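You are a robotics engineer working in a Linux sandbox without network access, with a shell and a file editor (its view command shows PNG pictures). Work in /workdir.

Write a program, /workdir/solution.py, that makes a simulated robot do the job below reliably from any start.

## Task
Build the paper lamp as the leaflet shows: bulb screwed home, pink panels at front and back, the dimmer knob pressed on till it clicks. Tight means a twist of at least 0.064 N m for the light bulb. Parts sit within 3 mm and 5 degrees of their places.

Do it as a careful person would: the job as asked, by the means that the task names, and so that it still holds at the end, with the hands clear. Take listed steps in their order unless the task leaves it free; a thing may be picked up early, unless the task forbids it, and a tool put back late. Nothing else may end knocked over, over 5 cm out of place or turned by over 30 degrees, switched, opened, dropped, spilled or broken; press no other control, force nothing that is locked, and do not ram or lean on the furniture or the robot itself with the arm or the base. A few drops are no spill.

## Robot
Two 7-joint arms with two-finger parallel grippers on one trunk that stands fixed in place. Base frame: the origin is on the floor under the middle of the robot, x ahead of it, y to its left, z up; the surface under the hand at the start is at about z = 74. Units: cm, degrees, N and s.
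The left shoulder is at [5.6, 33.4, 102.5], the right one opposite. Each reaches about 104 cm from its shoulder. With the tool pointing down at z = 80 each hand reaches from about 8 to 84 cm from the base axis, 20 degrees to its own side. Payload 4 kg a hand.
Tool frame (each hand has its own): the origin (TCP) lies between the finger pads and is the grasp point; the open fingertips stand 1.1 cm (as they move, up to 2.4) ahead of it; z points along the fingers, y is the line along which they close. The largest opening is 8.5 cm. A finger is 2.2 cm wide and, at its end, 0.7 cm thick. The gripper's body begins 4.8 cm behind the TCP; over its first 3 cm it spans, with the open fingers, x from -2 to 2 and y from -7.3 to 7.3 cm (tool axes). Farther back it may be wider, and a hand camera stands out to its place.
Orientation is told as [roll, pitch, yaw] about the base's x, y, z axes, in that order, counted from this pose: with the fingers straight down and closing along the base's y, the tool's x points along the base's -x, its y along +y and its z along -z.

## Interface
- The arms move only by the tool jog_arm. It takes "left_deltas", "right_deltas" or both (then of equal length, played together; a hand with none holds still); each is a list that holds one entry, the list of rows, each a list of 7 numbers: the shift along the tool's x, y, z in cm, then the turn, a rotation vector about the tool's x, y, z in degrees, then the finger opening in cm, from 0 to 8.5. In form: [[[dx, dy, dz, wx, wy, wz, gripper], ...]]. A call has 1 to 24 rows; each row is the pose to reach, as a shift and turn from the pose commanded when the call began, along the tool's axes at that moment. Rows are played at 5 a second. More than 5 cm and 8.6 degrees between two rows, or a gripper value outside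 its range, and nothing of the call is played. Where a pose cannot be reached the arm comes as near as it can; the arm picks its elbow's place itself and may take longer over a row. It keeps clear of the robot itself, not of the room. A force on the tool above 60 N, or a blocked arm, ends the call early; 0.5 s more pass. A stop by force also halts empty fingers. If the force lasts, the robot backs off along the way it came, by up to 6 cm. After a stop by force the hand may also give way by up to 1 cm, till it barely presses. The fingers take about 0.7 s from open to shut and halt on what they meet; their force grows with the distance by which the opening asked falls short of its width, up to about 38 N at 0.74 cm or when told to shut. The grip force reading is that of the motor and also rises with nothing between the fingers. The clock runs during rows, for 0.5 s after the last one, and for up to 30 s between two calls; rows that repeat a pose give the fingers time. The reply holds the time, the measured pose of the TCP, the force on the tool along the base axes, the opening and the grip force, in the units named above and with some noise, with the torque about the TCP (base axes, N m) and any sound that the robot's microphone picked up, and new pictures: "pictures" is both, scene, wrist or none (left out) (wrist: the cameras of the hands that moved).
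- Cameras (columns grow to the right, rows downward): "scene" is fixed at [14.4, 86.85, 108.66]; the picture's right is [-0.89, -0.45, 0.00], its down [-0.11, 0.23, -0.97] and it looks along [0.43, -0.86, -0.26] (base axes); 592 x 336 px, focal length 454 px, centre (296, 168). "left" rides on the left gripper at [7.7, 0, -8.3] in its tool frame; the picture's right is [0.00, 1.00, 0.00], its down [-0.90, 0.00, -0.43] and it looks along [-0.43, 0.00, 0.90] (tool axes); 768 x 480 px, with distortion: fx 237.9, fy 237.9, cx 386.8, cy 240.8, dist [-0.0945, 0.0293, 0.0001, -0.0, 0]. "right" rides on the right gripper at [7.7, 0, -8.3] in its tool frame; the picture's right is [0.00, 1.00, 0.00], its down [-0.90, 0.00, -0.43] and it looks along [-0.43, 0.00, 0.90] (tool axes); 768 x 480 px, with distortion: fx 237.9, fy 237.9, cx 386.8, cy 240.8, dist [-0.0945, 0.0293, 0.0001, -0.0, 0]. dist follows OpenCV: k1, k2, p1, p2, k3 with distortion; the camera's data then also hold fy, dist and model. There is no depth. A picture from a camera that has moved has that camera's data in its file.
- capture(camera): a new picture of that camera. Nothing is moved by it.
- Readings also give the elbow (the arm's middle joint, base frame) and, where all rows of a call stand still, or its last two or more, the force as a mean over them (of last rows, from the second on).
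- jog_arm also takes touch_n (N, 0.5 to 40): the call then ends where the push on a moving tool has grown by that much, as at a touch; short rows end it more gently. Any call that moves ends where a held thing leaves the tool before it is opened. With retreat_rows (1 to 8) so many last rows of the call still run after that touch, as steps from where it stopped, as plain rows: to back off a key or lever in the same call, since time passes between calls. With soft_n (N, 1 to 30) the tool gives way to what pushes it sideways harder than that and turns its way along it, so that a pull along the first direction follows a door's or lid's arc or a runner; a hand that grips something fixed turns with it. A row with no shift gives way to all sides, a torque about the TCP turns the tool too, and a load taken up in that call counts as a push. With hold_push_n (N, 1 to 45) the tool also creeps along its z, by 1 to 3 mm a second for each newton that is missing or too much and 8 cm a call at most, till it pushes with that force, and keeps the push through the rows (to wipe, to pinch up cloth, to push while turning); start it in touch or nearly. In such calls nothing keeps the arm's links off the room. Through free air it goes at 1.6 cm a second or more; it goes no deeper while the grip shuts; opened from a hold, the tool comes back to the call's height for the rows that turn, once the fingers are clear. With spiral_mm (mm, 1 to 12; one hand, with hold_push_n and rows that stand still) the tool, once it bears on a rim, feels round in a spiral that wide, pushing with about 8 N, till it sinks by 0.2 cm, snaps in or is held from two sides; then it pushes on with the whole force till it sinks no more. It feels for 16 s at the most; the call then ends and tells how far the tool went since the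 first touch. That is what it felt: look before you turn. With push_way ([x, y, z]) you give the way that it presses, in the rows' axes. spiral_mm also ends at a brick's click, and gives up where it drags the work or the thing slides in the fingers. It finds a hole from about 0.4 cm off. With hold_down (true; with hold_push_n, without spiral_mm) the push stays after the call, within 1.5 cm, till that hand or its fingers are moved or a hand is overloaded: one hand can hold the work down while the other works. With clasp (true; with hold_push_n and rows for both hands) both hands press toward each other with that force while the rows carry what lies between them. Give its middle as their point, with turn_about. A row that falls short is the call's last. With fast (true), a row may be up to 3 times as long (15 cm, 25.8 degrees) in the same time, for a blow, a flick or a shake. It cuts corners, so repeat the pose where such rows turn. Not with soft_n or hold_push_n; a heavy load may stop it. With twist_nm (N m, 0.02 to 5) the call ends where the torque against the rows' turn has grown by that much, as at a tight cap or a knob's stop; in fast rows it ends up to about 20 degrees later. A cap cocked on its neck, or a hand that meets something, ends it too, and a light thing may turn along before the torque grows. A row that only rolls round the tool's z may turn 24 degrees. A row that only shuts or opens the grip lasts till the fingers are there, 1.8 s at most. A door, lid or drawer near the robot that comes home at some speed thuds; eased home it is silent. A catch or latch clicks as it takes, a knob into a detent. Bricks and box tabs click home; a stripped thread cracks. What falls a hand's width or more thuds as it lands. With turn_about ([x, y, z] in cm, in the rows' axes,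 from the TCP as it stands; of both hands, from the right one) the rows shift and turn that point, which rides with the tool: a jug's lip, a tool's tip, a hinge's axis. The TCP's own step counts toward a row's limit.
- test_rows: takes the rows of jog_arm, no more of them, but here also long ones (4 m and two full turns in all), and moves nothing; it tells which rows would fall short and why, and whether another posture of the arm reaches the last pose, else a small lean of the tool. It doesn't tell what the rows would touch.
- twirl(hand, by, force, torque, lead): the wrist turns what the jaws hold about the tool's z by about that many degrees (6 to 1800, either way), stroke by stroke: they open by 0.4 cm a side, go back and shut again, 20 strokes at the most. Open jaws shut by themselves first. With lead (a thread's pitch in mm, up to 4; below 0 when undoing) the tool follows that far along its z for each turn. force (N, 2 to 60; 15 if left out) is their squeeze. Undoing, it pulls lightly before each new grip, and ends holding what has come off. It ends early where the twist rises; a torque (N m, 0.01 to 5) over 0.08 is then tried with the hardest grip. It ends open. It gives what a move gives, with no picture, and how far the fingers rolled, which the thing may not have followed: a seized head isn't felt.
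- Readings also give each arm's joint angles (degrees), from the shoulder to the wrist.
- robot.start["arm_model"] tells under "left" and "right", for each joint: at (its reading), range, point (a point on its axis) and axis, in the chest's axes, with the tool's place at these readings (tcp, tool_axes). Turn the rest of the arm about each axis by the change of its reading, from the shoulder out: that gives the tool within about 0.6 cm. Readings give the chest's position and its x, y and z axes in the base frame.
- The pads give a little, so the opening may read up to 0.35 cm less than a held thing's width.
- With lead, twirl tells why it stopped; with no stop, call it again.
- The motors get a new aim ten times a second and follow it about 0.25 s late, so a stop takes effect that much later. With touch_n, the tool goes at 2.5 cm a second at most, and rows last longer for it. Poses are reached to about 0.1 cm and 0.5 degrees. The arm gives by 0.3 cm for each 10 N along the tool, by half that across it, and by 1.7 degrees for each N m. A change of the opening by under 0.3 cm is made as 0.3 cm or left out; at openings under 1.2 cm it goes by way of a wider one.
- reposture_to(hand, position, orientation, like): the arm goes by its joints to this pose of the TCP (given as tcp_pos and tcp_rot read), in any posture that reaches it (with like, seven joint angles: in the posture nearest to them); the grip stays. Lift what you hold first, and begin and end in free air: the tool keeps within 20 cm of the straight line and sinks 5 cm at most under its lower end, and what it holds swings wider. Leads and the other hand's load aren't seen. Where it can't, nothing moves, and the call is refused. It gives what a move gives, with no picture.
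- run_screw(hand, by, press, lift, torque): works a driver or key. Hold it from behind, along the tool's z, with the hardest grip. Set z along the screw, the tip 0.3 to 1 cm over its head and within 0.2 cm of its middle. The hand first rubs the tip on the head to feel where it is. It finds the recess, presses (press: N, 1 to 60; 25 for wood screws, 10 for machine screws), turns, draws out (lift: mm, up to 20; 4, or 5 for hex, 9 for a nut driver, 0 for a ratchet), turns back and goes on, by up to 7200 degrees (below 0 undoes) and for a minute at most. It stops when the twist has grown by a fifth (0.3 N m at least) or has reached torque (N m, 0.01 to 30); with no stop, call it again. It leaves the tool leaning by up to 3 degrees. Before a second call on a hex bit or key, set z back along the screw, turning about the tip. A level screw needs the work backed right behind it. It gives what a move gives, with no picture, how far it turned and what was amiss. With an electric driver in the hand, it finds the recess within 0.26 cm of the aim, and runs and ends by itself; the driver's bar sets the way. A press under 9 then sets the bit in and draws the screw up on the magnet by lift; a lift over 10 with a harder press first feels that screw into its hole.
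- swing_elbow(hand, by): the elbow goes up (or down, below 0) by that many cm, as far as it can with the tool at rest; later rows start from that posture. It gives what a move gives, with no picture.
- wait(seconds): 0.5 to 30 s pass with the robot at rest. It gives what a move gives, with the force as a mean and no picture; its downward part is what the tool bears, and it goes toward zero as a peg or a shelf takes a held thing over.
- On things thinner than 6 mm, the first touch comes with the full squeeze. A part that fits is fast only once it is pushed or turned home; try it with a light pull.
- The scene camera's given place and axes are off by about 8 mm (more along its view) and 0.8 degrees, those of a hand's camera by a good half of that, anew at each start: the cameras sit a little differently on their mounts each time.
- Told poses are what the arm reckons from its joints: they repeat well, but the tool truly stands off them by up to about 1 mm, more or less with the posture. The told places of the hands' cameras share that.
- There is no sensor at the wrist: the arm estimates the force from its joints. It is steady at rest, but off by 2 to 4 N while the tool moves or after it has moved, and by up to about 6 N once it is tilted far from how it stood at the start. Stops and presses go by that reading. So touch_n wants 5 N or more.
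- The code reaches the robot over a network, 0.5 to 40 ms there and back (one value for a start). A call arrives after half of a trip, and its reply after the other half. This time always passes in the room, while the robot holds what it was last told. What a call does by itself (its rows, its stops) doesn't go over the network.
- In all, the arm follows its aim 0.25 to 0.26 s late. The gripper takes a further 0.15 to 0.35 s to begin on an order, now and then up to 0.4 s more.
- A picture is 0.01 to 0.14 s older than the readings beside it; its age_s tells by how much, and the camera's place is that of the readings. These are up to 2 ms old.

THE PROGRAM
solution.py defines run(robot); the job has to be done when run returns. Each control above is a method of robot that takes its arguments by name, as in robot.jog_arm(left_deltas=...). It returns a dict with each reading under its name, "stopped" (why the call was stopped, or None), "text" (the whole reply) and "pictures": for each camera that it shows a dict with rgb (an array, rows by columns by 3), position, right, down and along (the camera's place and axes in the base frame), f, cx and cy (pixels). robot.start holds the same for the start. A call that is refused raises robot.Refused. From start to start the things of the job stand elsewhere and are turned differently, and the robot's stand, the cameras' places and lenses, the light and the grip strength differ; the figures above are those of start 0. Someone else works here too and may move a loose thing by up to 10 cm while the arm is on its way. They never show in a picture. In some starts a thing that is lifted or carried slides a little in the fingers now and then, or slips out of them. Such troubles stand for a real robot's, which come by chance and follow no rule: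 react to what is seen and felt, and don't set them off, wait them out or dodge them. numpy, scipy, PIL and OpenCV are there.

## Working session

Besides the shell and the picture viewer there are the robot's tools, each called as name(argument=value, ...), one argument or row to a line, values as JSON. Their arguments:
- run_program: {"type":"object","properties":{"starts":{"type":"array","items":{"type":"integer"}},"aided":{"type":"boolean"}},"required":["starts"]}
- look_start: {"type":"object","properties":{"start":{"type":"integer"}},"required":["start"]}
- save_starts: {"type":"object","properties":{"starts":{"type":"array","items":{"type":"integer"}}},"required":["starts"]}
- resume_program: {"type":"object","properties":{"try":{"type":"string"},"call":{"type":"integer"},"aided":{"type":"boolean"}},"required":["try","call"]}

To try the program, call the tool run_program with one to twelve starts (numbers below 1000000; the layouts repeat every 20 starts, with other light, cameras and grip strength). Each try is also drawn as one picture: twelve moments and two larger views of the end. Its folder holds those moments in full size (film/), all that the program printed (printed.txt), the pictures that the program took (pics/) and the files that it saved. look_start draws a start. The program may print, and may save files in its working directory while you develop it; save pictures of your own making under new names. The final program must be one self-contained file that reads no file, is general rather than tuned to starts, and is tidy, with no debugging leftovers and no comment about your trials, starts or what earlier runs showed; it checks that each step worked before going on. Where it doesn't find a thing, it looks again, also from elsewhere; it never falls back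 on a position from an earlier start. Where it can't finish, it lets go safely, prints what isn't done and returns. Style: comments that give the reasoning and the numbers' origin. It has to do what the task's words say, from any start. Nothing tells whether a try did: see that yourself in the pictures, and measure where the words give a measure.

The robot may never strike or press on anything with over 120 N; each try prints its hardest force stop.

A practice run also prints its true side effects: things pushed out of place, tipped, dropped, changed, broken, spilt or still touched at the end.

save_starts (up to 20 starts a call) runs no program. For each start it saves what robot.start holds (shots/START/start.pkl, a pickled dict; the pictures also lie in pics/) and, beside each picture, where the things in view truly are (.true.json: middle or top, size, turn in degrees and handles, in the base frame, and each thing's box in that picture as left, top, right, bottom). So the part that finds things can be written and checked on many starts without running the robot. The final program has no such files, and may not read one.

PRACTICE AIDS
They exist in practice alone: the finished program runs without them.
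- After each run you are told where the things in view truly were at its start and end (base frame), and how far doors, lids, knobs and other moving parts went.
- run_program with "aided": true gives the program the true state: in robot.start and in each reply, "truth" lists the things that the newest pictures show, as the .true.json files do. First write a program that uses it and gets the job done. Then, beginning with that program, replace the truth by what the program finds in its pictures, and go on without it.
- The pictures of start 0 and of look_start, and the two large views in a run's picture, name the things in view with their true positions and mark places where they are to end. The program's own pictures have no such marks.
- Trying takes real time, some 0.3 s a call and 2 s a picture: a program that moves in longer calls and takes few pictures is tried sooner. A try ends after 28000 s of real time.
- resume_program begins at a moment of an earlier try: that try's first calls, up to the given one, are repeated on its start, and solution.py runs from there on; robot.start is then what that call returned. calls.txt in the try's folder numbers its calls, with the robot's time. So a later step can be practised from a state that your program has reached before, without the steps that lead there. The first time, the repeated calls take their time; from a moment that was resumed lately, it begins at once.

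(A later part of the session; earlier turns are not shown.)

```bash
cd /workdir && ls && wc -l src/*.py dev/*.py && cat dev/mk.sh && cat src/a_head.py src/b_shapes.py
```

```text
__pycache__
dev
pics
runs
shots
solution.py
src
start0
tmp
    92 src/a_head.py
   254 src/b_shapes.py
   209 src/c_view.py
   200 src/d_find.py
   285 src/e_hand.py
   661 src/f_job.py
    46 dev/base.py
    30 dev/c1.py
    66 dev/dbg.py
    49 dev/drop1.py
    44 dev/drop2.py
     6 dev/ed.py
    29 dev/ex1.py
    39 dev/ex2.py
    44 dev/ex3.py
    22 dev/ex4.py
    11 dev/ex5.py
    16 dev/ex6.py
    13 dev/ex7.py
    19 dev/ex8.py
    33 dev/g1.py
    22 dev/h1.py
    12 dev/k1.py
     8 dev/m1.py
    36 dev/m2.py
    20 dev/m3.py
    12 dev/m4.py
    54 dev/meas.py
     6 dev/mont.py
    13 dev/moved.py
    14 dev/stats.py
     3 dev/t1.py
     6 dev/t2.py
    30 dev/t3.py
    14 dev/t4.py
     7 dev/t5.py
    27 dev/t6.py
    57 dev/t7.py
    12 dev/t8.py
    39 dev/t9.py
   139 dev/wrap.py
  2699 total
#!/bin/bash
cd /workdir; cat src/[a-z]_*.py "$@" > solution.py; python3 -m py_compile solution.py && wc -l solution.py
"""Builds the paper lamp in the leaflet's order: bulb, dimmer knob, four posts, two white
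panels at the sides, two pink panels at front and back, top frame, lid.

The fits leave one or two millimetres, far less than the error of the cameras' mounts. So
both hand cameras are first calibrated on the plinth, and every part is set in by measuring
it and its seat in one and the same picture, where the remaining errors cancel. Parts are
found by colour and footprint, then located by fitting the edges of a model to the picture.

Units are cm, degrees and N. A pose is a 4 x 4 matrix, in the base frame unless said otherwise.
"""
import contextlib
import copy
import functools
import itertools

import cv2
import numpy as np
from numpy.linalg import inv, norm
from scipy.ndimage import gaussian_filter1d, map_coordinates
from scipy.spatial import ConvexHull
from scipy.spatial.distance import cdist
from scipy.spatial.transform import Rotation

TABLE_Z = 74.0          # from the task; the calibration on the plinth refines it
UP = np.array([0.0, 0.0, 1.0])


class Unfinished(Exception):
    """A step could not be done; the text says which and why."""


class Setback(Exception):
    """Something is not as it was taken to be; a new look and another try may mend it."""


# ---------------------------------------------------------------------------------- poses

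def shift(x=0.0, y=0.0, z=0.0):
    pose = np.eye(4)
    pose[:3, 3] = x, y, z
    return pose


def turn(x=0.0, y=0.0, z=0.0):
    """A turn by the rotation vector (x, y, z)."""
    pose = np.eye(4)
    pose[:3, :3] = cv2.Rodrigues(np.radians([x, y, z]).astype(float))[0]
    return pose


def to_pose(six):
    return shift(*six[:3]) @ turn(*six[3:6])


def to_six(pose):
    return np.r_[pose[:3, 3], Rotation.from_matrix(pose[:3, :3]).as_rotvec(degrees=True)]


def tool_pose(position, roll=0.0, pitch=0.0, yaw=0.0):
    """The tool's pose in the robot's own terms: all angles zero is fingers down."""
    return shift(*position) @ turn(z=yaw) @ turn(y=pitch) @ turn(x=roll) @ turn(y=180)


def carry(pose, points):
    return np.asarray(points, float) @ pose[:3, :3].T + pose[:3, 3]


def heading(pose):
    return np.degrees(np.arctan2(pose[1, 0], pose[0, 0]))


def lean(pose):
    return np.degrees(np.arccos(np.clip(pose[2, 2], -1, 1)))


def angle_between(one, two):
    """The angle of the turn that leads from one pose to the other."""
    return np.degrees(np.arccos(np.clip((np.sum(one[:3, :3] * two[:3, :3]) - 1) / 2, -1, 1)))


def raised(pose, height):
    return shift(z=height) @ pose


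def levelled(pose):
    return shift(*pose[:3, 3]) @ turn(z=heading(pose))


def unit(vectors):
    return vectors / (norm(vectors, axis=-1, keepdims=True) + 1e-12)


# --------------------------------------------------------------------------------- shapes

class Solid:
    """A convex body: its planes for casting rays, and samples along its edges."""

    def __init__(self, corners, spacing=0.5):
        hull = ConvexHull(corners)
        self.corners = hull.points[hull.vertices]
        self.low, self.high = hull.min_bound, hull.max_bound
        self.planes = np.unique(hull.equations.round(6), axis=0)
        face, slot = np.divmod(np.arange(3 * len(hull.simplices)), 3)
        other = hull.neighbors[face, slot]
        one, two = hull.equations[face, :3], hull.equations[other, :3]
        real = (face < other) & ((one * two).sum(1) < 0.9999)
        start = hull.points[hull.simplices[face, (slot + 1) % 3]][real]
        run = hull.points[hull.simplices[face, (slot + 2) % 3]][real] - start
        count = np.maximum(1, np.round(norm(run, axis=1) / spacing)).astype(int)
        edge = np.repeat(np.arange(len(count)), count)
        share = (np.arange(len(edge)) - (np.cumsum(count) - count)[edge] + 0.5) / count[edge]
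        self.points = start[edge] + run[edge] * share[:, None]
        self.tangents = unit(run)[edge]
        self.normals = one[real][edge], two[real][edge]

    def blocks(self, eye, points, reach=1.0):
        """Which rays from the eye meet the body within `reach` times the way to the points."""
        rate = (points - eye) @ self.planes[:, :3].T
        with np.errstate(divide="ignore", invalid="ignore"):
            when = -(self.planes[:, :3] @ eye + self.planes[:, 3]) / rate
        enter = np.where(rate < 0, when, 0.0).max(1, initial=0.0)
        return enter < np.where(rate >= 0, when, reach).min(1, initial=reach)

    def gap(self, points):
        """The points' distance from the body's bounding box; below zero inside it."""
        beyond = np.maximum(self.low - points, points - self.high)
        return norm(np.maximum(beyond, 0), axis=-1) + np.minimum(beyond.max(-1), 0)


def box(xs, ys, zs):
    return Solid(list(itertools.product(xs, ys, zs)))


def square_stack(profile):
    """A body of square section; the profile lists (height, half width)."""
    return Solid([(a * h, b * h, z) for z, h in profile for a in (-1, 1) for b in (-1, 1)])


def lathe(profile, x=0.0, sides=28):
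    """A body of revolution; the profile lists (height, radius)."""
    angles = np.arange(sides) * 2 * np.pi / sides
    return Solid([(x + r * np.cos(a), r * np.sin(a), z) for z, r in profile for a in angles], 0.3)


def line_mark(start, end, out, facing, darker=True, material="dark", spacing=0.5, margin=0.2):
    """Samples of an edge that shows within a face. `out` points from the material across the
    edge, where it may be known to get darker. Ends are left out, since blur rounds corners."""
    start, end = np.array(start, float), np.array(end, float)
    length = norm(end - start)
    places = np.linspace(margin, length - margin, max(2, int(length / spacing))) / length
    return [(start + (end - start) * t, unit(end - start), out, facing, darker, material)
            for t in places]


def rectangle_mark(x, y, z, half_x, half_y, hole, material, darker=True, shortest=0.0):
    """The rim of a hole or dark patch in a level face, or else the outline of that face."""
    marks = []
    for a, b in ((1, 0), (0, 1), (-1, 0), (0, -1)):
        middle = np.array([x + a * half_x, y + b * half_y, z])
        half = np.array([b * half_x, a * half_y, 0.0])
        if norm(half) > shortest:
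            out = np.array([a, b, 0.0]) * (-1 if hole else 1)
            marks += line_mark(middle - half, middle + half, out, UP, hole and darker, material,
                               0.3 if norm(half) < 1 else 0.7, 0.3)
    return marks


def circle_mark(z, radius, hole, material, darker=True):
    angles = np.arange(20) * np.pi / 10
    spokes = np.c_[np.cos(angles), np.sin(angles), 0 * angles]
    return [(radius * s + z * UP, np.cross(UP, s), -s if hole else s, UP, darker, material)
            for s in spokes]


class Shape:
    """What a thing looks like: solids and marks on their faces. The first solids are matched
    by their outline too, as many as `outlined` names materials for."""

    def __init__(self, solids, marks=(), outlined=()):
        self.solids, self.outlined = solids, outlined
        self.marks = [np.array(column) for column in zip(*marks)]
        self.corners = np.vstack([solid.corners for solid in solids])
        self.middle = (self.corners.min(0) + self.corners.max(0)) / 2
        self.radius = norm(self.corners - self.middle, axis=1).max()

    def blocks(self, eye, points, reach=1.0):
        return np.any([solid.blocks(eye, points, reach) for solid in self.solids], axis=0)

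    def gap(self, points):
        return np.min([solid.gap(points) for solid in self.solids], axis=0)

    def edges(self, eye):
        """The edge samples seen from `eye`: points, tangents, out, darker, material."""
        groups = []
        for solid, material in zip(self.solids, self.outlined):
            one, two = solid.normals
            sight = unit(eye - solid.points)
            rim = (one * sight).sum(1) * (two * sight).sum(1) < 0
            points, out = solid.points[rim], unit(one + two)[rim]
            free = ~self.blocks(eye, points + 0.04 * out)
            groups.append((points[free], solid.tangents[rim][free], out[free],
                           np.zeros(free.sum(), bool), np.full(free.sum(), material)))
        if self.marks:
            points, tangents, out, facing, darker, material = self.marks
            free = (facing * unit(eye - points)).sum(1) > 0.2
            free &= ~self.blocks(eye, points + 0.03 * facing)
            groups.append([column[free] for column in (points, tangents, out, darker, material)])
        return [np.concatenate(column) for column in zip(*groups)]


# The kit's sizes were measured in calibrated close-ups of its parts.
CORNERS = ((1, -1), (1, 1), (-1, -1), (-1, 1))      # back before front, right before left
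POST_PITCH = 5.2        # the posts stand this far from the socket, along both axes
POST_BODY, TENON = 14.0, 1.6
PLINTH_THICK, SOCKET_TOP, SHAFT_X, SHAFT_TOP = 2.6, 1.8, -9.2, 1.4
PANEL_HALF, PANEL_HIGH = 4.65, 13.9
FRAME_THICK, LID_LIP, KNOB_HIGH = 1.2, 0.6, 1.7
GLOBE, BULB_TIP = 1.75, 4.65    # the globe's radius; from its middle to the end of the cap
HOLDER_THICK, RACK_THICK, RACK_DEPTH = 2.2, 2.6, 2.0
HOLDER_SLOTS = (5.1, -0.1, -5.3, -10.5)
BULB_SLOT = 10.7
RACK_SLOTS = (-7.2, -2.4, 2.4, 7.2)
WRIST = 30.95           # from the TCP back to the wrist's middle, by the robot's arm model


def corner_holes(z, half):
    return [mark for a, b in CORNERS for mark in
            rectangle_mark(a * POST_PITCH, b * POST_PITCH, z, half, half, True, "dark")]


def groove_marks():
    """The lips of the 0.55 cm groove in each face of a post."""
    marks = []
    for a, b in ((1, 0), (0, 1), (-1, 0), (0, -1)):
        facing, across = np.array([a, b, 0.0]), np.array([-b, a, 0.0])
        for side in (-1, 1):
            foot = facing + side * 0.275 * across
            marks += line_mark(foot, foot + POST_BODY * UP, -side * across, facing, spacing=1.0)
    return marks


def lid_slots():
    """The two rings of dark slots on the lid."""
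    return [mark for distance, half in ((2.16, 1.6), (3.17, 2.6))
            for a, b in ((1, 0), (0, 1), (-1, 0), (0, -1))
            for mark in rectangle_mark(a * distance, b * distance, 0.4, 0.15 if a else half,
                                       0.15 if b else half, True, "light", shortest=0.5)]


# Origins: plinth, the socket's axis on the top face, x to the back; post, its lower shoulder;
# panel, the middle of its lower edge; frame and knob, the underside; lid, the underside of its
# plate; bulb, the globe's middle, z away from the cap; holder and rack, the top face;
# leaflet, the middle of its foot.
PLINTH = Shape([box((-11.5, 7.5), (-7.5, 7.5), (-PLINTH_THICK, 0)),
                lathe([(0, 1.4), (SOCKET_TOP, 1.4)], sides=12),
                lathe([(0, 0.3), (SHAFT_TOP, 0.3)], SHAFT_X, 6)],
               rectangle_mark(-2, 0, 0, 9.5, 7.5, False, "dark") + corner_holes(0, 0.5)
               + circle_mark(SOCKET_TOP, 1.4, False, "white")
               + circle_mark(SOCKET_TOP, 0.85, True, "white"))
POST = Shape([square_stack([(0, 1), (POST_BODY, 1)]),
              square_stack([(-TENON, 0.3), (0.25 - TENON, 0.45),
                            (POST_BODY + TENON - 0.25, 0.45), (POST_BODY + TENON, 0.3)])],
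             groove_marks(), ("dark", "dark"))
PANEL = Shape([box((-PANEL_HALF, PANEL_HALF), (-0.2, 0.2), (0, PANEL_HIGH))], (), ("light",))
FRAME = Shape([box(*pair, (0, FRAME_THICK)) for rail in ((4, 6.6), (-6.6, -4))
               for pair in ((rail, (-6.6, 6.6)), ((-6.6, 6.6), rail))],
              rectangle_mark(0, 0, FRAME_THICK, 6.6, 6.6, False, "dark")
              + rectangle_mark(0, 0, FRAME_THICK, 4, 4, True, "dark", darker=False)
              + corner_holes(FRAME_THICK, 0.55))
LID = Shape([square_stack([(0, 4.5), (0.4, 4.5)]), square_stack([(-LID_LIP, 3.9), (0, 3.9)]),
             lathe([(0.4, 0.8), (1.9, 1.15), (2.7, 1.15)], sides=10)],
            rectangle_mark(0, 0, 0.4, 4.5, 4.5, False, "light") + lid_slots())
BULB = Shape([lathe([(GLOBE * np.sin(a), GLOBE * np.cos(a))
                     for a in np.radians(np.arange(85, -20, -10))] + [(-3.15, 0.8)]),
              lathe([(-3.15, 0.7), (0.2 - BULB_TIP, 0.7), (-BULB_TIP, 0.5)], sides=16)],
             (), ("white",))     # the chrome cap mirrors its background
KNOB = Shape([lathe([(0, 1.28), (1.55, 1.28), (KNOB_HIGH, 1.15)])], (), ("brass",))
HOLDER = Shape([box((-13, 13), (-3.5, 3.5), (-HOLDER_THICK, 0))],
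               rectangle_mark(BULB_SLOT, 0, 0, 0.85, 0.85, True, "light"), ("light",))
RACK = Shape([box((-10, 10), (-5.6, 5.6), (-RACK_THICK, 0))], (), ("light",))
LEAFLET = Shape([box((0, 7), (-21, 21), (0, 29.7))],
                line_mark((0, -21, 0), (0, 21, 0), -UP, (-1, 0, 0), False, "white", 1.0)
                + [mark for y in (-21, 21) for mark in
                   line_mark((0, y, 0), (0, y, 5), (0, y / 21, 0), (-1, 0, 0), False, "white")])


class Thing:
    """A shape somewhere. It goes along with its carrier: a holder, a hand or the plinth."""

    def __init__(self, name, shape, local=None, carrier=None):
        self.name, self.shape, self.local, self.carrier = name, shape, local, carrier
        self.stands_true = False    # whether its edges may count as its carrier's own

    @property
    def pose(self):
        return self.carrier.pose @ self.local if self.carrier else self.local

    @pose.setter
    def pose(self, pose):
        self.local = inv(self.carrier.pose) @ pose if self.carrier else pose

    def pass_to(self, carrier):
        pose = self.pose
        self.carrier = carrier
        self.pose = pose


def fingertip(opening):
    """How far the fingertips stand ahead of the TCP: they swing on links 5.7 cm long, from
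    the task's 1.1 cm when open to 2.4 cm."""
    return np.sqrt(5.7 ** 2 - (opening / 2 - 0.55) ** 2) - 3.27


def hand_shape(opening):
    """The gripper, slightly generous, as it hides things from the cameras."""
    tip, inner = fingertip(opening), opening / 2
    solids = [box((-2.1, 2.1), (-3.8, 3.8), (-8.5, -5.2)),
              lathe([(-7.9, 3.9), (-WRIST, 4.7)], sides=10)]
    for side in (-1, 1):
        links = ((1.15, [(inner - 0.02, tip + 0.1), (inner + 0.85, tip + 0.1),
                         (inner + 1.6, tip - 1.9), (inner + 1.6, tip - 4), (inner - 0.02, tip - 4)]),
                 (2.1, [(inner, tip - 4.3), (inner + 0.7, tip - 3.7), (inner + 1.6, tip - 4.3),
                        (2.2, -8.6), (0.4, -8.6)]),
                 (1.4, [(inner + 0.7, tip - 3.0), (inner + 3.1, tip - 4.4), (inner + 3.3, tip - 5.6),
                        (inner / 3 + 6.0, -9.5), (3, -10), (inner + 0.7, tip - 5)]))
        solids += [Solid([(x, side * y, z) for y, z in section for x in (-half, half)], 9.0)
                   for half, section in links]
    return Shape(solids)


def hand_balls(opening):
    """The hand as balls (x, y, z, radius) for keeping clear: the fingers' pads and links, the
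    body and wrist, the camera on the +x side and a cable plug opposite."""
    tip, inner = fingertip(opening), opening / 2
    finger = [(0.7, inner + 0.4, tip - back, 0.4) for back in (0.4, 1.1, 1.8, 2.6, 3.4)]
    finger += [(0.8, inner + out, tip - back, 0.55)
               for out, back in ((0.95, 2.4), (1.05, 3.4), (1.8, 4.4), (2.55, 5.1))]
    finger += [(1.4, inner + 0.8, tip - 4.5, 0.6), (1.4, inner / 2 + 1.1, tip / 2 - 6.1, 0.7),
               (0.6, inner * 0.7 + 3.6, tip / 2 - 6.9, 0.9), (0.6, inner / 3 + 4.8, -8.7, 0.9)]
    body = [(0, -1.7, -6.9, 2.1), (0, 1.7, -6.9, 2.1), (0, 0, -11, 4.2), (-4.3, 0, -9.7, 1.8),
            (7.3, 0, -9.6, 2.3), (4.5, 0, -11.5, 2.2), (5.6, -1.5, -15.5, 3), (5.6, 1.5, -15.5, 3)]
    body += [(0, 0, -back, 5) for back in np.linspace(15, WRIST, 5)]
    return np.array(body + [(a * x, b * y, z, r) for x, y, z, r in finger
                            for a in (-1, 1) for b in (-1, 1)])
```

```bash
cd /workdir && cat src/c_view.py src/d_find.py
```

```text
# --------------------------------------------------------------------------------- seeing

def ramp(value, zero, one):
    return np.clip((value - zero) / (one - zero), 0, 1)


def sample(image, pixels):
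    """The image's values at a table of places (rows x columns x 2)."""
    return cv2.remap(image, pixels.astype(np.float32), None, cv2.INTER_LINEAR,
                     borderMode=cv2.BORDER_REPLICATE)


def materials(rgb):
    """How much each pixel looks like each material, from 0 to 1.

    Colours are taken as log ratios to the green table in the same picture, which removes the
    camera's cast and exposure. As (redder, bluer, brighter) the kit's materials lie at: dark
    wood (0.5, -0.1, -0.6), light wood (0.38, -0.16, 0.2), white (0.24, 0.14, 0.5), brass
    (0.5, -1.0, -0.3), pink (0.64, 0.22, -0.1), and the black gripper at (0.24, 0.12, -1.1).
    """
    logs = np.log(cv2.GaussianBlur(rgb, (0, 0), 0.8) + 4)
    logs[..., 0] -= logs[..., 1]
    logs[..., 2] -= logs[..., 1]
    table = (logs[..., 0] < -0.1) & (logs[..., 2] < 0) & (logs[..., 1] > 4)
    usual = (-0.23, 4.85, -0.19)
    logs -= np.median(logs[table], axis=0) if table.sum() > 2000 else usual
    red, bright, blue = np.moveaxis(logs.astype(np.float32), -1, 0)
    wood = ramp(red, 0.24, 0.33) * ramp(blue, -0.7, -0.5)
    return {"table": ramp(red, 0.18, 0.1) * ramp(blue, -0.45, -0.3),
            "dark": wood * ramp(bright - 2.5 * (red - 0.4) - 2 * np.maximum(blue, 0), -0.15, -0.4),
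            "light": wood * ramp(bright - 2.5 * (red - 0.4), -0.55, -0.3) * ramp(blue, 0.02, -0.06),
            "white": ramp(red, 0.08, 0.16) * ramp(red, 0.4, 0.32) * ramp(blue, -0.08, 0.0)
            * ramp(bright, -0.5, -0.1),
            "brass": ramp(red, 0.1, 0.25) * ramp(blue, -0.4, -0.6),
            "pink": ramp(red, 0.45, 0.55) * ramp(blue, 0.0, 0.1) * ramp(bright, -0.9, -0.6)}


class View:
    """One picture of a hand's camera, with the tool's pose and the hands that show in it."""

    def __init__(self, picture, tool, mount, hands):
        self.lens = picture["f"], picture["cx"], picture["cy"], picture["dist"]
        self.tool, self.pose, self.hands = tool, tool @ mount, hands
        self.rgb = picture["rgb"].astype(np.float32)
        self.looks = materials(self.rgb)

    def pixels(self, points):
        """Projects points that are given in the camera's frame."""
        f, cx, cy, (k1, k2, p1, p2, k3) = self.lens
        depth = np.maximum(points[..., 2], 0.01)
        x, y = points[..., 0] / depth, points[..., 1] / depth
        r = x * x + y * y
        scale = 1 + r * (k1 + r * (k2 + r * k3))
        return np.stack([f * (x * scale + 2 * p1 * x * y + p2 * (r + 2 * x * x)) + cx,
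                         f * (y * scale + p1 * (r + 2 * y * y) + 2 * p2 * x * y) + cy], -1)

    def shows(self, points, things=()):
        """Which points lie in the picture and are hidden by neither a hand nor the things."""
        u, v = self.pixels(carry(inv(self.pose), points)).T
        seen = (np.minimum(u, v) > 5) & (u < self.rgb.shape[1] - 6) & (v < self.rgb.shape[0] - 6)
        for thing in (*self.hands, *things):
            back = inv(thing.pose)
            eye, targets = carry(back, self.pose[:3, 3]), carry(back, points[seen])
            to_middle = thing.shape.middle - eye
            near = norm(np.cross(unit(targets - eye), to_middle), axis=1) < thing.shape.radius
            if near.any():
                seen[np.flatnonzero(seen)[near]] = ~thing.shape.blocks(eye, targets[near])
        return seen

    def share(self, material, points, things):
        """The share of the visible points that show the material, and how many are visible."""
        points = points[self.shows(points, things)]
        if not len(points):
            return 0.0, 0
        pixels = self.pixels(carry(inv(self.pose), points))
        return sample(self.looks[material], pixels[None]).mean(), len(points)

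    def expects(self, thing, things):
        """The thing's edge samples that this view should show, as Shape.edges gives them."""
        pose = thing.pose
        edges = thing.shape.edges(carry(inv(pose), self.pose[:3, 3]))
        points, tangents, out = edges[:3]
        seen = self.shows(carry(pose, points + 0.06 * out), [t for t in things if t is not thing])
        sight = unit(carry(inv(pose), self.pose[:3, 3]) - points)
        seen &= norm(np.cross(sight, tangents), axis=1) > 0.15      # not seen end on
        return [column[seen] for column in edges]

    def in_sight(self, thing, things):
        """The share of the thing's edges that this view should show."""
        whole = thing.shape.edges(carry(inv(thing.pose), self.pose[:3, 3]))[0]
        return len(self.expects(thing, things)[0]) / max(len(whole), 1)

    def match(self, thing, reach, things):
        """Looks for the thing's edges within `reach` pixels of where they should be. Gives the
        model's points, the pixels found, the edges' normals in the picture, which of them are
        clear edges of the right material, and how many samples were looked for."""
        points, tangents, out, darker, material = self.expects(thing, things)
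        placed = inv(self.pose) @ thing.pose
        pixels = self.pixels(carry(placed, points))
        if not len(points):
            return points, pixels, pixels, darker, 0
        along = unit(self.pixels(carry(placed, points + 0.01 * tangents)) - pixels)
        across = along[:, ::-1] * (-1, 1)
        outward = self.pixels(carry(placed, points + 0.01 * out)) - pixels
        across *= np.where((across * outward).sum(1) < 0, -1, 1)[:, None]

        steps = np.arange(-reach - 3, reach + 3.1, 0.5)
        lines = pixels[:, None] + steps[None, :, None] * across[:, None]
        colour = sum(sample(self.rgb, lines + k * along[:, None]) for k in (-1, 0, 1)) / 3
        slope = 2 * gaussian_filter1d(colour, 1.3, axis=1, order=1)
        strength = norm(slope, axis=2)
        like = np.zeros_like(strength)
        for name in set(material):
            like[material == name] = sample(self.looks[name], lines[material == name])
        inner, outer = np.roll(like, 4, 1), np.roll(like, -4, 1)
        # The right edge is a near, strong one that has the part's material on its inner side.
        worth = np.sqrt(strength) * (0.2 + inner) * (1.3 - 0.7 * outer)
        worth *= np.exp(-0.5 * (steps / reach) ** 2) * (np.abs(steps) <= reach)
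        worth *= (strength > np.roll(strength, 1, 1)) & (strength >= np.roll(strength, -1, 1))
        worth *= (strength > 2.5) & (~darker[:, None] | (slope.sum(2) < 0))
        rows, best = np.arange(len(points)), np.maximum(worth.argmax(1), 1)
        before, peak, after = (strength[rows, best + k] for k in (-1, 0, 1))
        offset = steps[best] + 0.25 * (before - after) / np.minimum(before - 2 * peak + after, -1e-6)
        good = worth[rows, best] > 0
        # Grain makes faint edges everywhere; they help a fit along but prove nothing.
        telling = (inner[rows, best] > 0.2) & ((peak > 7) | (outer[rows, best] < 0.2))
        return (points[good], (pixels + offset[:, None] * across)[good], across[good],
                telling[good], len(points))


def align(pairs, place, spread, reaches, things):
    """Fits unknowns so that the edges of things fall on those in the pictures.

    `pairs` lists (view, thing); place(x) puts views and things where the unknowns say; `spread`
    is how far each unknown is expected to lie from zero. Returns the support: the share of the
    expected edges that were found, in the right colour, within a pixel of the fit.
    """
    x, spread = np.zeros(len(spread)), np.maximum(spread, 1e-4)

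    def misses(guess, found):
        place(guess)
        return np.concatenate([
            ((view.pixels(carry(inv(view.pose) @ thing.pose, points)) - pixels) * across).sum(1)
            for (view, thing), (points, pixels, across, *_) in zip(pairs, found)])

    for reach in reaches:
        place(x)
        found = [view.match(thing, reach, things) for view, thing in pairs]
        miss = misses(x, found)
        slopes = np.stack([misses(x + step, found) - miss for step in 1e-3 * np.eye(len(x))], 1) / 1e-3
        step = np.zeros(len(x))
        for scale in np.geomspace(reach, max(0.4, reach / 5), 8):
            # Cauchy weights that narrow step by step, so that foreign edges lose their pull.
            weights = 2 / (1 + ((miss + slopes @ step) / scale) ** 2) / max(1, reach / 3)
            normal = slopes.T @ (slopes * weights[:, None]) + np.diag(spread ** -2.0)
            step = -np.linalg.solve(normal, slopes.T @ (weights * miss) + x / spread ** 2)
        x = x + step
    hits = (np.abs(misses(x, found)) < 1) & np.concatenate([entry[3] for entry in found])
    return hits.sum() / max(sum(entry[4] for entry in found), 15)


def with_riders(thing, things):
    return [thing] + [t for t in things if t.carrier is thing and t.stands_true]


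def fit(views, thing, things, spread, pivot=None):
    """Moves a thing to where the views show it, and returns the support. `spread` is along and
    about the axes of `pivot`, which is the thing's own pose unless given. A narrow search is
    preferred to a wide one, which can be caught by shading or by the thing's neighbours."""
    pivot = thing.pose if pivot is None else pivot
    rest = inv(pivot) @ thing.pose
    pairs = list(itertools.product(views, with_riders(thing, things)))

    def place(six):
        thing.pose = pivot @ to_pose(six) @ rest

    fits = [(align(pairs, place, spread, reaches, things), thing.local, bonus)
            for reaches, bonus in (((4, 2, 2), 0.08), ((12, 6, 3, 2, 2), 0))]
    support, thing.local, _ = max(fits, key=lambda entry: entry[0] + entry[2])
    return support


def fit_from(starts, views, thing, things, spread, pivot=None):
    """Fits a thing from one pose after another, leaves it at the best fit and returns that
    support. The likeliest start comes first; a later one must win by more than the noise."""
    best, local = 0.0, thing.local
    for thing.pose in starts:
        support = fit(views, thing, things, spread, pivot)
        if support > best + 0.03:
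            best, local = support, thing.local
        if best > 0.9:
            break
    thing.local = local
    return best


def anchor(view, thing, things):
    """Moves a view so that it shows a thing where that is taken to be, and returns the support.
    This removes what the two arms disagree by: up to 0.25 cm and half a degree."""
    pivot = thing.pose
    rest = inv(pivot) @ view.pose

    def place(six):
        view.pose = pivot @ to_pose(six) @ rest

    pairs = [(view, t) for t in with_riders(thing, things)]
    return align(pairs, place, (0.3, 0.3, 0.2, 0.3, 0.3, 0.6), (6, 3, 2, 2), things)


# -------------------------------------------------------------------------------- finding

CELL = 0.4                                  # the maps' grid: the knob is six cells wide
WORK_AREA = ((20, 86), (-58, 58))           # what the arms reach of the table
ON_TABLE = (1.0, 1.0, 0.05, 0.1, 0.1, 6.0)  # how far a thing that rests flat may be off a guess
FOUND = 0.55    # the support that tells a thing from a look-alike; a clear view gives 0.8 to 1
GLIMPSED = 0.3  # the support that tells it is still where it was, even if half of it is in shade

# How each loose thing rests on the table: its pose there, the height at which it shows its
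# footprint, the turns that make a difference, and its colour. The bulb lies on globe and cap.
RESTS = {PLINTH: (shift(z=PLINTH_THICK), PLINTH_THICK, range(0, 360, 6), "dark"),
         LEAFLET: (turn(y=27), 0.0, range(-40, 41, 4), "white"),
         HOLDER: (shift(z=HOLDER_THICK), HOLDER_THICK, range(0, 360, 5), "light"),
         RACK: (shift(z=RACK_THICK), RACK_THICK, range(0, 180, 6), "light"),
         FRAME: (shift(), FRAME_THICK, range(0, 90, 6), "dark"),
         LID: (shift(z=LID_LIP), 1.0, range(0, 90, 8), "light"),
         BULB: (shift(z=GLOBE) @ turn(y=78), GLOBE, range(0, 360, 15), "white"),
         KNOB: (shift(), 1.2, range(1), "brass")}
# All the colours that each thing shows.
COLOURS = {**{shape: {rest[3]} for shape, rest in RESTS.items()},
           POST: {"dark"}, LID: {"light", "dark"}, PANEL: {"light", "white", "pink"},
           LEAFLET: {"dark", "light", "white", "brass"}}


def evidence(views, colour, height, things):
    """A map of the plane at a height: 1 where it shows the colour, -1 where it is bare.

    A cell is bare if any view sees the table through it; a tall thing in front can hide the
    colour from some views, but one that sees it is enough."""
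    xs, ys = (np.arange(*span, CELL) for span in WORK_AREA)
    points = np.stack(np.meshgrid(xs, ys, [height]), -1)[:, :, 0]
    coloured, bare = np.zeros((2, *points.shape[:2]), np.float32)
    for view in views:
        pixels = view.pixels(carry(inv(view.pose), points))
        seen = view.shows(points.reshape(-1, 3), things).reshape(bare.shape)
        bare = np.maximum(bare, seen * sample(view.looks["table"], pixels))
        coloured = np.maximum(coloured, seen * sample(view.looks[colour], pixels))
    return coloured * (1 - bare) - bare


def guesses(shape, views, table, things, count=6):
    """The places on the table at which the shape's footprint, with a bare ring around it,
    matches the views best."""
    rest, height, angles, colour = RESTS[shape]
    seen = evidence(views, colour, table + height, things)
    half = int((norm(carry(rest, shape.corners)[:, :2], axis=1).max() + 2) / CELL)
    steps = np.arange(-half, half + 1) * CELL
    floor = np.stack(np.meshgrid(steps, steps, [-1.0]), -1).reshape(-1, 3)
    inside = shape.blocks(carry(inv(rest), 1e4 * UP), carry(inv(rest), floor))
    inside = inside.reshape(len(steps), -1).astype(np.float32)
    ring = cv2.dilate(inside, np.ones((7, 7))) - inside
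    kernel = inside / inside.sum() - 0.7 * ring / ring.sum()
    kernels = (cv2.warpAffine(kernel, cv2.getRotationMatrix2D((half, half), -angle, 1), kernel.shape)
               for angle in angles)
    scores = np.array([cv2.filter2D(seen, -1, turned, borderType=cv2.BORDER_REPLICATE)
                       for turned in kernels])
    for _ in range(count):
        index, row, column = np.unravel_index(scores.argmax(), scores.shape)
        if scores[index, row, column] < 0.45:       # a clear view scores 1.7
            return
        place = shift(WORK_AREA[0][0] + column * CELL, WORK_AREA[1][0] + row * CELL, table)
        yield place @ turn(z=angles[index]), scores[index, row, column]
        alike = np.abs((np.array(angles) - angles[index] + 180) % 360 - 180) < 40
        scores[alike, max(0, row - 6):row + 7, max(0, column - 6):column + 7] = 0


def best_views(views, thing, things):
    """The two views that show most of the thing's edges, and from near; the better one last."""
    def worth(view):
        return len(view.expects(thing, things)[0]) / norm(view.pose[:3, 3] - thing.pose[:3, 3])
    return sorted(views, key=worth)[-2:]


def confirm(thing, views, things, spread=ON_TABLE):
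    """Tells whether the views show a thing about where it is taken to be, and refines that."""
    before, views = thing.pose, best_views(views, thing, things)
    if min(fit([view], thing, things, spread, shift(*before[:3, 3])) for view in views) < FOUND:
        thing.pose = before
        return False
    return True


def pinkness(panel, views, things):
    """The share of pink in what the views show of a panel's paper."""
    paper = carry(panel.pose, list(itertools.product((-3, -1, 1, 3), (0,), np.arange(3, 12.6))))
    others = [thing for thing in things if thing is not panel]
    pink = count = 0
    for view in views:
        if abs(unit(view.pose[:3, 3] - paper[0]) @ panel.pose[:3, 1]) > 0.2:    # not edge on
            share, seen = view.share("pink", paper, others)
            pink, count = pink + share * seen, count + seen
    return pink / max(count, 5)


def locate(thing, views, table, things, spread=ON_TABLE):
    """Searches the table for a thing and moves it to the best fit. Tells whether that is good
    enough; if not, the thing stays where it was."""
    others = [t for t in things if thing not in (t, t.carrier)]
    # What stands on the plinth hides some of its footprint and edges.
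    clear = 0.6 if thing.shape is PLINTH and len(others) < len(things) - 1 else 1.0
    panels = [t for t in things if t.carrier is thing and thing.shape is RACK]
    rest, before = RESTS[thing.shape][0], (thing.carrier, thing.local)
    thing.carrier, best = None, (0.0, None)
    for place, score in guesses(thing.shape, views, table, others):
        thing.pose = place @ rest
        # One view at a time, since the two arms can disagree by a pixel or two.
        for view in best_views(views, thing, things):
            support = fit([view], thing, things, spread, pivot=thing.pose @ inv(rest))
            merit = (support * min(score / clear / 1.2, 1)
                     * ramp(view.in_sight(thing, things) / clear, 0.2, 0.55))
            if panels:      # the kit's box has the rack's colour, but nothing pink in it
                merit *= ramp(max(pinkness(panel, views, things) for panel in panels), 0, 0.3)
            best = max(best, (merit, thing.pose), key=lambda entry: entry[0])
    # White patches of the leaflet can pass for three quarters of a bulb.
    found = best[0] >= (0.78 if thing.shape is BULB else FOUND)
    thing.carrier, thing.local = (None, best[1]) if found else before
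    return found


def fullness(shape, views, grid, things):
    """How much the views agree that the shape fills each of the points, from -1 to 1. Colour that
    a known thing behind could account for says little; the wrong colour in one view rules it out."""
    colours, votes, voters = COLOURS[shape], np.zeros(len(grid)), np.ones(len(grid))
    alike = [thing for thing in things if COLOURS[thing.shape] & colours]
    alive = np.arange(len(grid))
    for view in views:
        seen = alive[view.shows(grid[alive], things)]
        eye = view.pose[:3, 3]
        column, row = view.pixels(carry(inv(view.pose), grid[seen])).round().astype(int).T
        # Widened by two pixels, which the views can disagree by.
        like = cv2.dilate(np.max([view.looks[colour] for colour in colours], 0), np.ones((4, 4)))
        green = cv2.erode((view.looks["table"] > 0.5).astype(np.uint8), np.ones((9, 9)))
        table = cv2.fillConvexPoly(0 * green, cv2.convexHull(cv2.findNonZero(green)), 1)
        unexplained = view.shows(eye + 3 * (grid[seen] - eye), alike)
        votes[seen] += np.where(like[row, column] < 0.3, -4,
                                table[row, column] * np.where(unexplained, 1, 0.2))
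        voters[seen] += 1
        alive = alive[votes[alive] > -5]
    value = np.clip(votes / voters, -1, 1)
    for thing in things:
        value[alive[thing.shape.gap(carry(inv(thing.pose), grid[alive])) < 0]] = -1
    return value


def filled_poses(shape, views, spot, table, things):
    """Poses of a fallen shape near a spot, the likeliest first. They are drawn at random and
    bettered until the shape's edges lie in space that looks filled."""
    rng, cell = np.random.default_rng(), 0.5
    size, corner = (112, 112, 38), np.r_[spot[:2] - 56 * cell, table]
    grid = corner + cell * np.indices(size).reshape(3, -1).T
    value = fullness(shape, views, grid, things)
    edges = np.vstack([solid.points for solid in shape.solids[:len(shape.outlined) or None]])
    edges = 0.95 * (rng.permutation(edges)[:80] - shape.middle)

    def score(places, turns):
        points = places[:, None] + edges @ turns.as_matrix().transpose(0, 2, 1)
        return map_coordinates(value.reshape(size), np.moveaxis(points - corner, -1, 0) / cell,
                               order=1, mode="grid-constant", cval=-1).mean(1)

    weights = np.maximum(value, 1e-3) ** 3
    places = rng.choice(grid, 20000, p=weights / weights.sum())
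    # Posts and panels land any way up, the other parts nearly as they rest on the table.
    rest, tumble = (RESTS[shape][0], 0.1) if shape in RESTS else (np.eye(4), 2.0)
    turns = (Rotation.from_rotvec(rng.uniform(0, 2 * np.pi, (len(places), 1)) * UP)
             * Rotation.from_rotvec(rng.normal(0, tumble, places.shape))
             * Rotation.from_matrix(rest[:3, :3]))
    scores = score(places, turns)
    for count, step in zip(np.geomspace(2000, 60, 70).astype(int), np.geomspace(1.5, 0.1, 70)):
        kept = np.argsort(-scores)[:count]
        places, turns, scores = places[kept], turns[kept], scores[kept]
        new_places = places + rng.normal(0, step, (count, 3))
        new_turns = Rotation.from_rotvec(rng.normal(0, step / shape.radius, (count, 3))) * turns
        new_scores = score(new_places, new_turns)
        better = new_scores > scores
        places[better], scores[better] = new_places[better], new_scores[better]
        turns = Rotation.from_quat(np.where(better[:, None], new_turns.as_quat(), turns.as_quat()))
    for index in np.argsort(-scores)[::6]:
        pose = shift(*places[index]) @ turn(*turns[index].as_rotvec(degrees=True))
        if shape not in RESTS and pose[2, 2] < 0:       # their two ends are alike
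            pose = pose @ turn(x=180)
        yield pose @ shift(*-shape.middle)


def poses_in_slot(slot):
    """How a part may stand that has dropped onto its slot: in it, maybe slid along it, or on its
    rim, where a panel leans on its neighbour by about 25 degrees."""
    return [slot @ shift(slide, 0, height) @ turn(x=tilt)
            for height, tilt in ((0, 0), (RACK_DEPTH, 0), (RACK_DEPTH, 25), (RACK_DEPTH, -25))
            for slide in (0, -0.8, 0.8)]


def locate_among(poses, thing, views, things, least=FOUND):
    """Tells whether the views together show a thing, which may stand or lean anyhow, near one
    of the poses. If they do not, it stays where it was taken to be."""
    before = thing.carrier, thing.local
    thing.pass_to(None)
    found = fit_from(poses, views, thing, things, (0.7, 0.7, 0.7, 8, 8, 8)) >= least
    if not found:
        thing.carrier, thing.local = before
    return found
```

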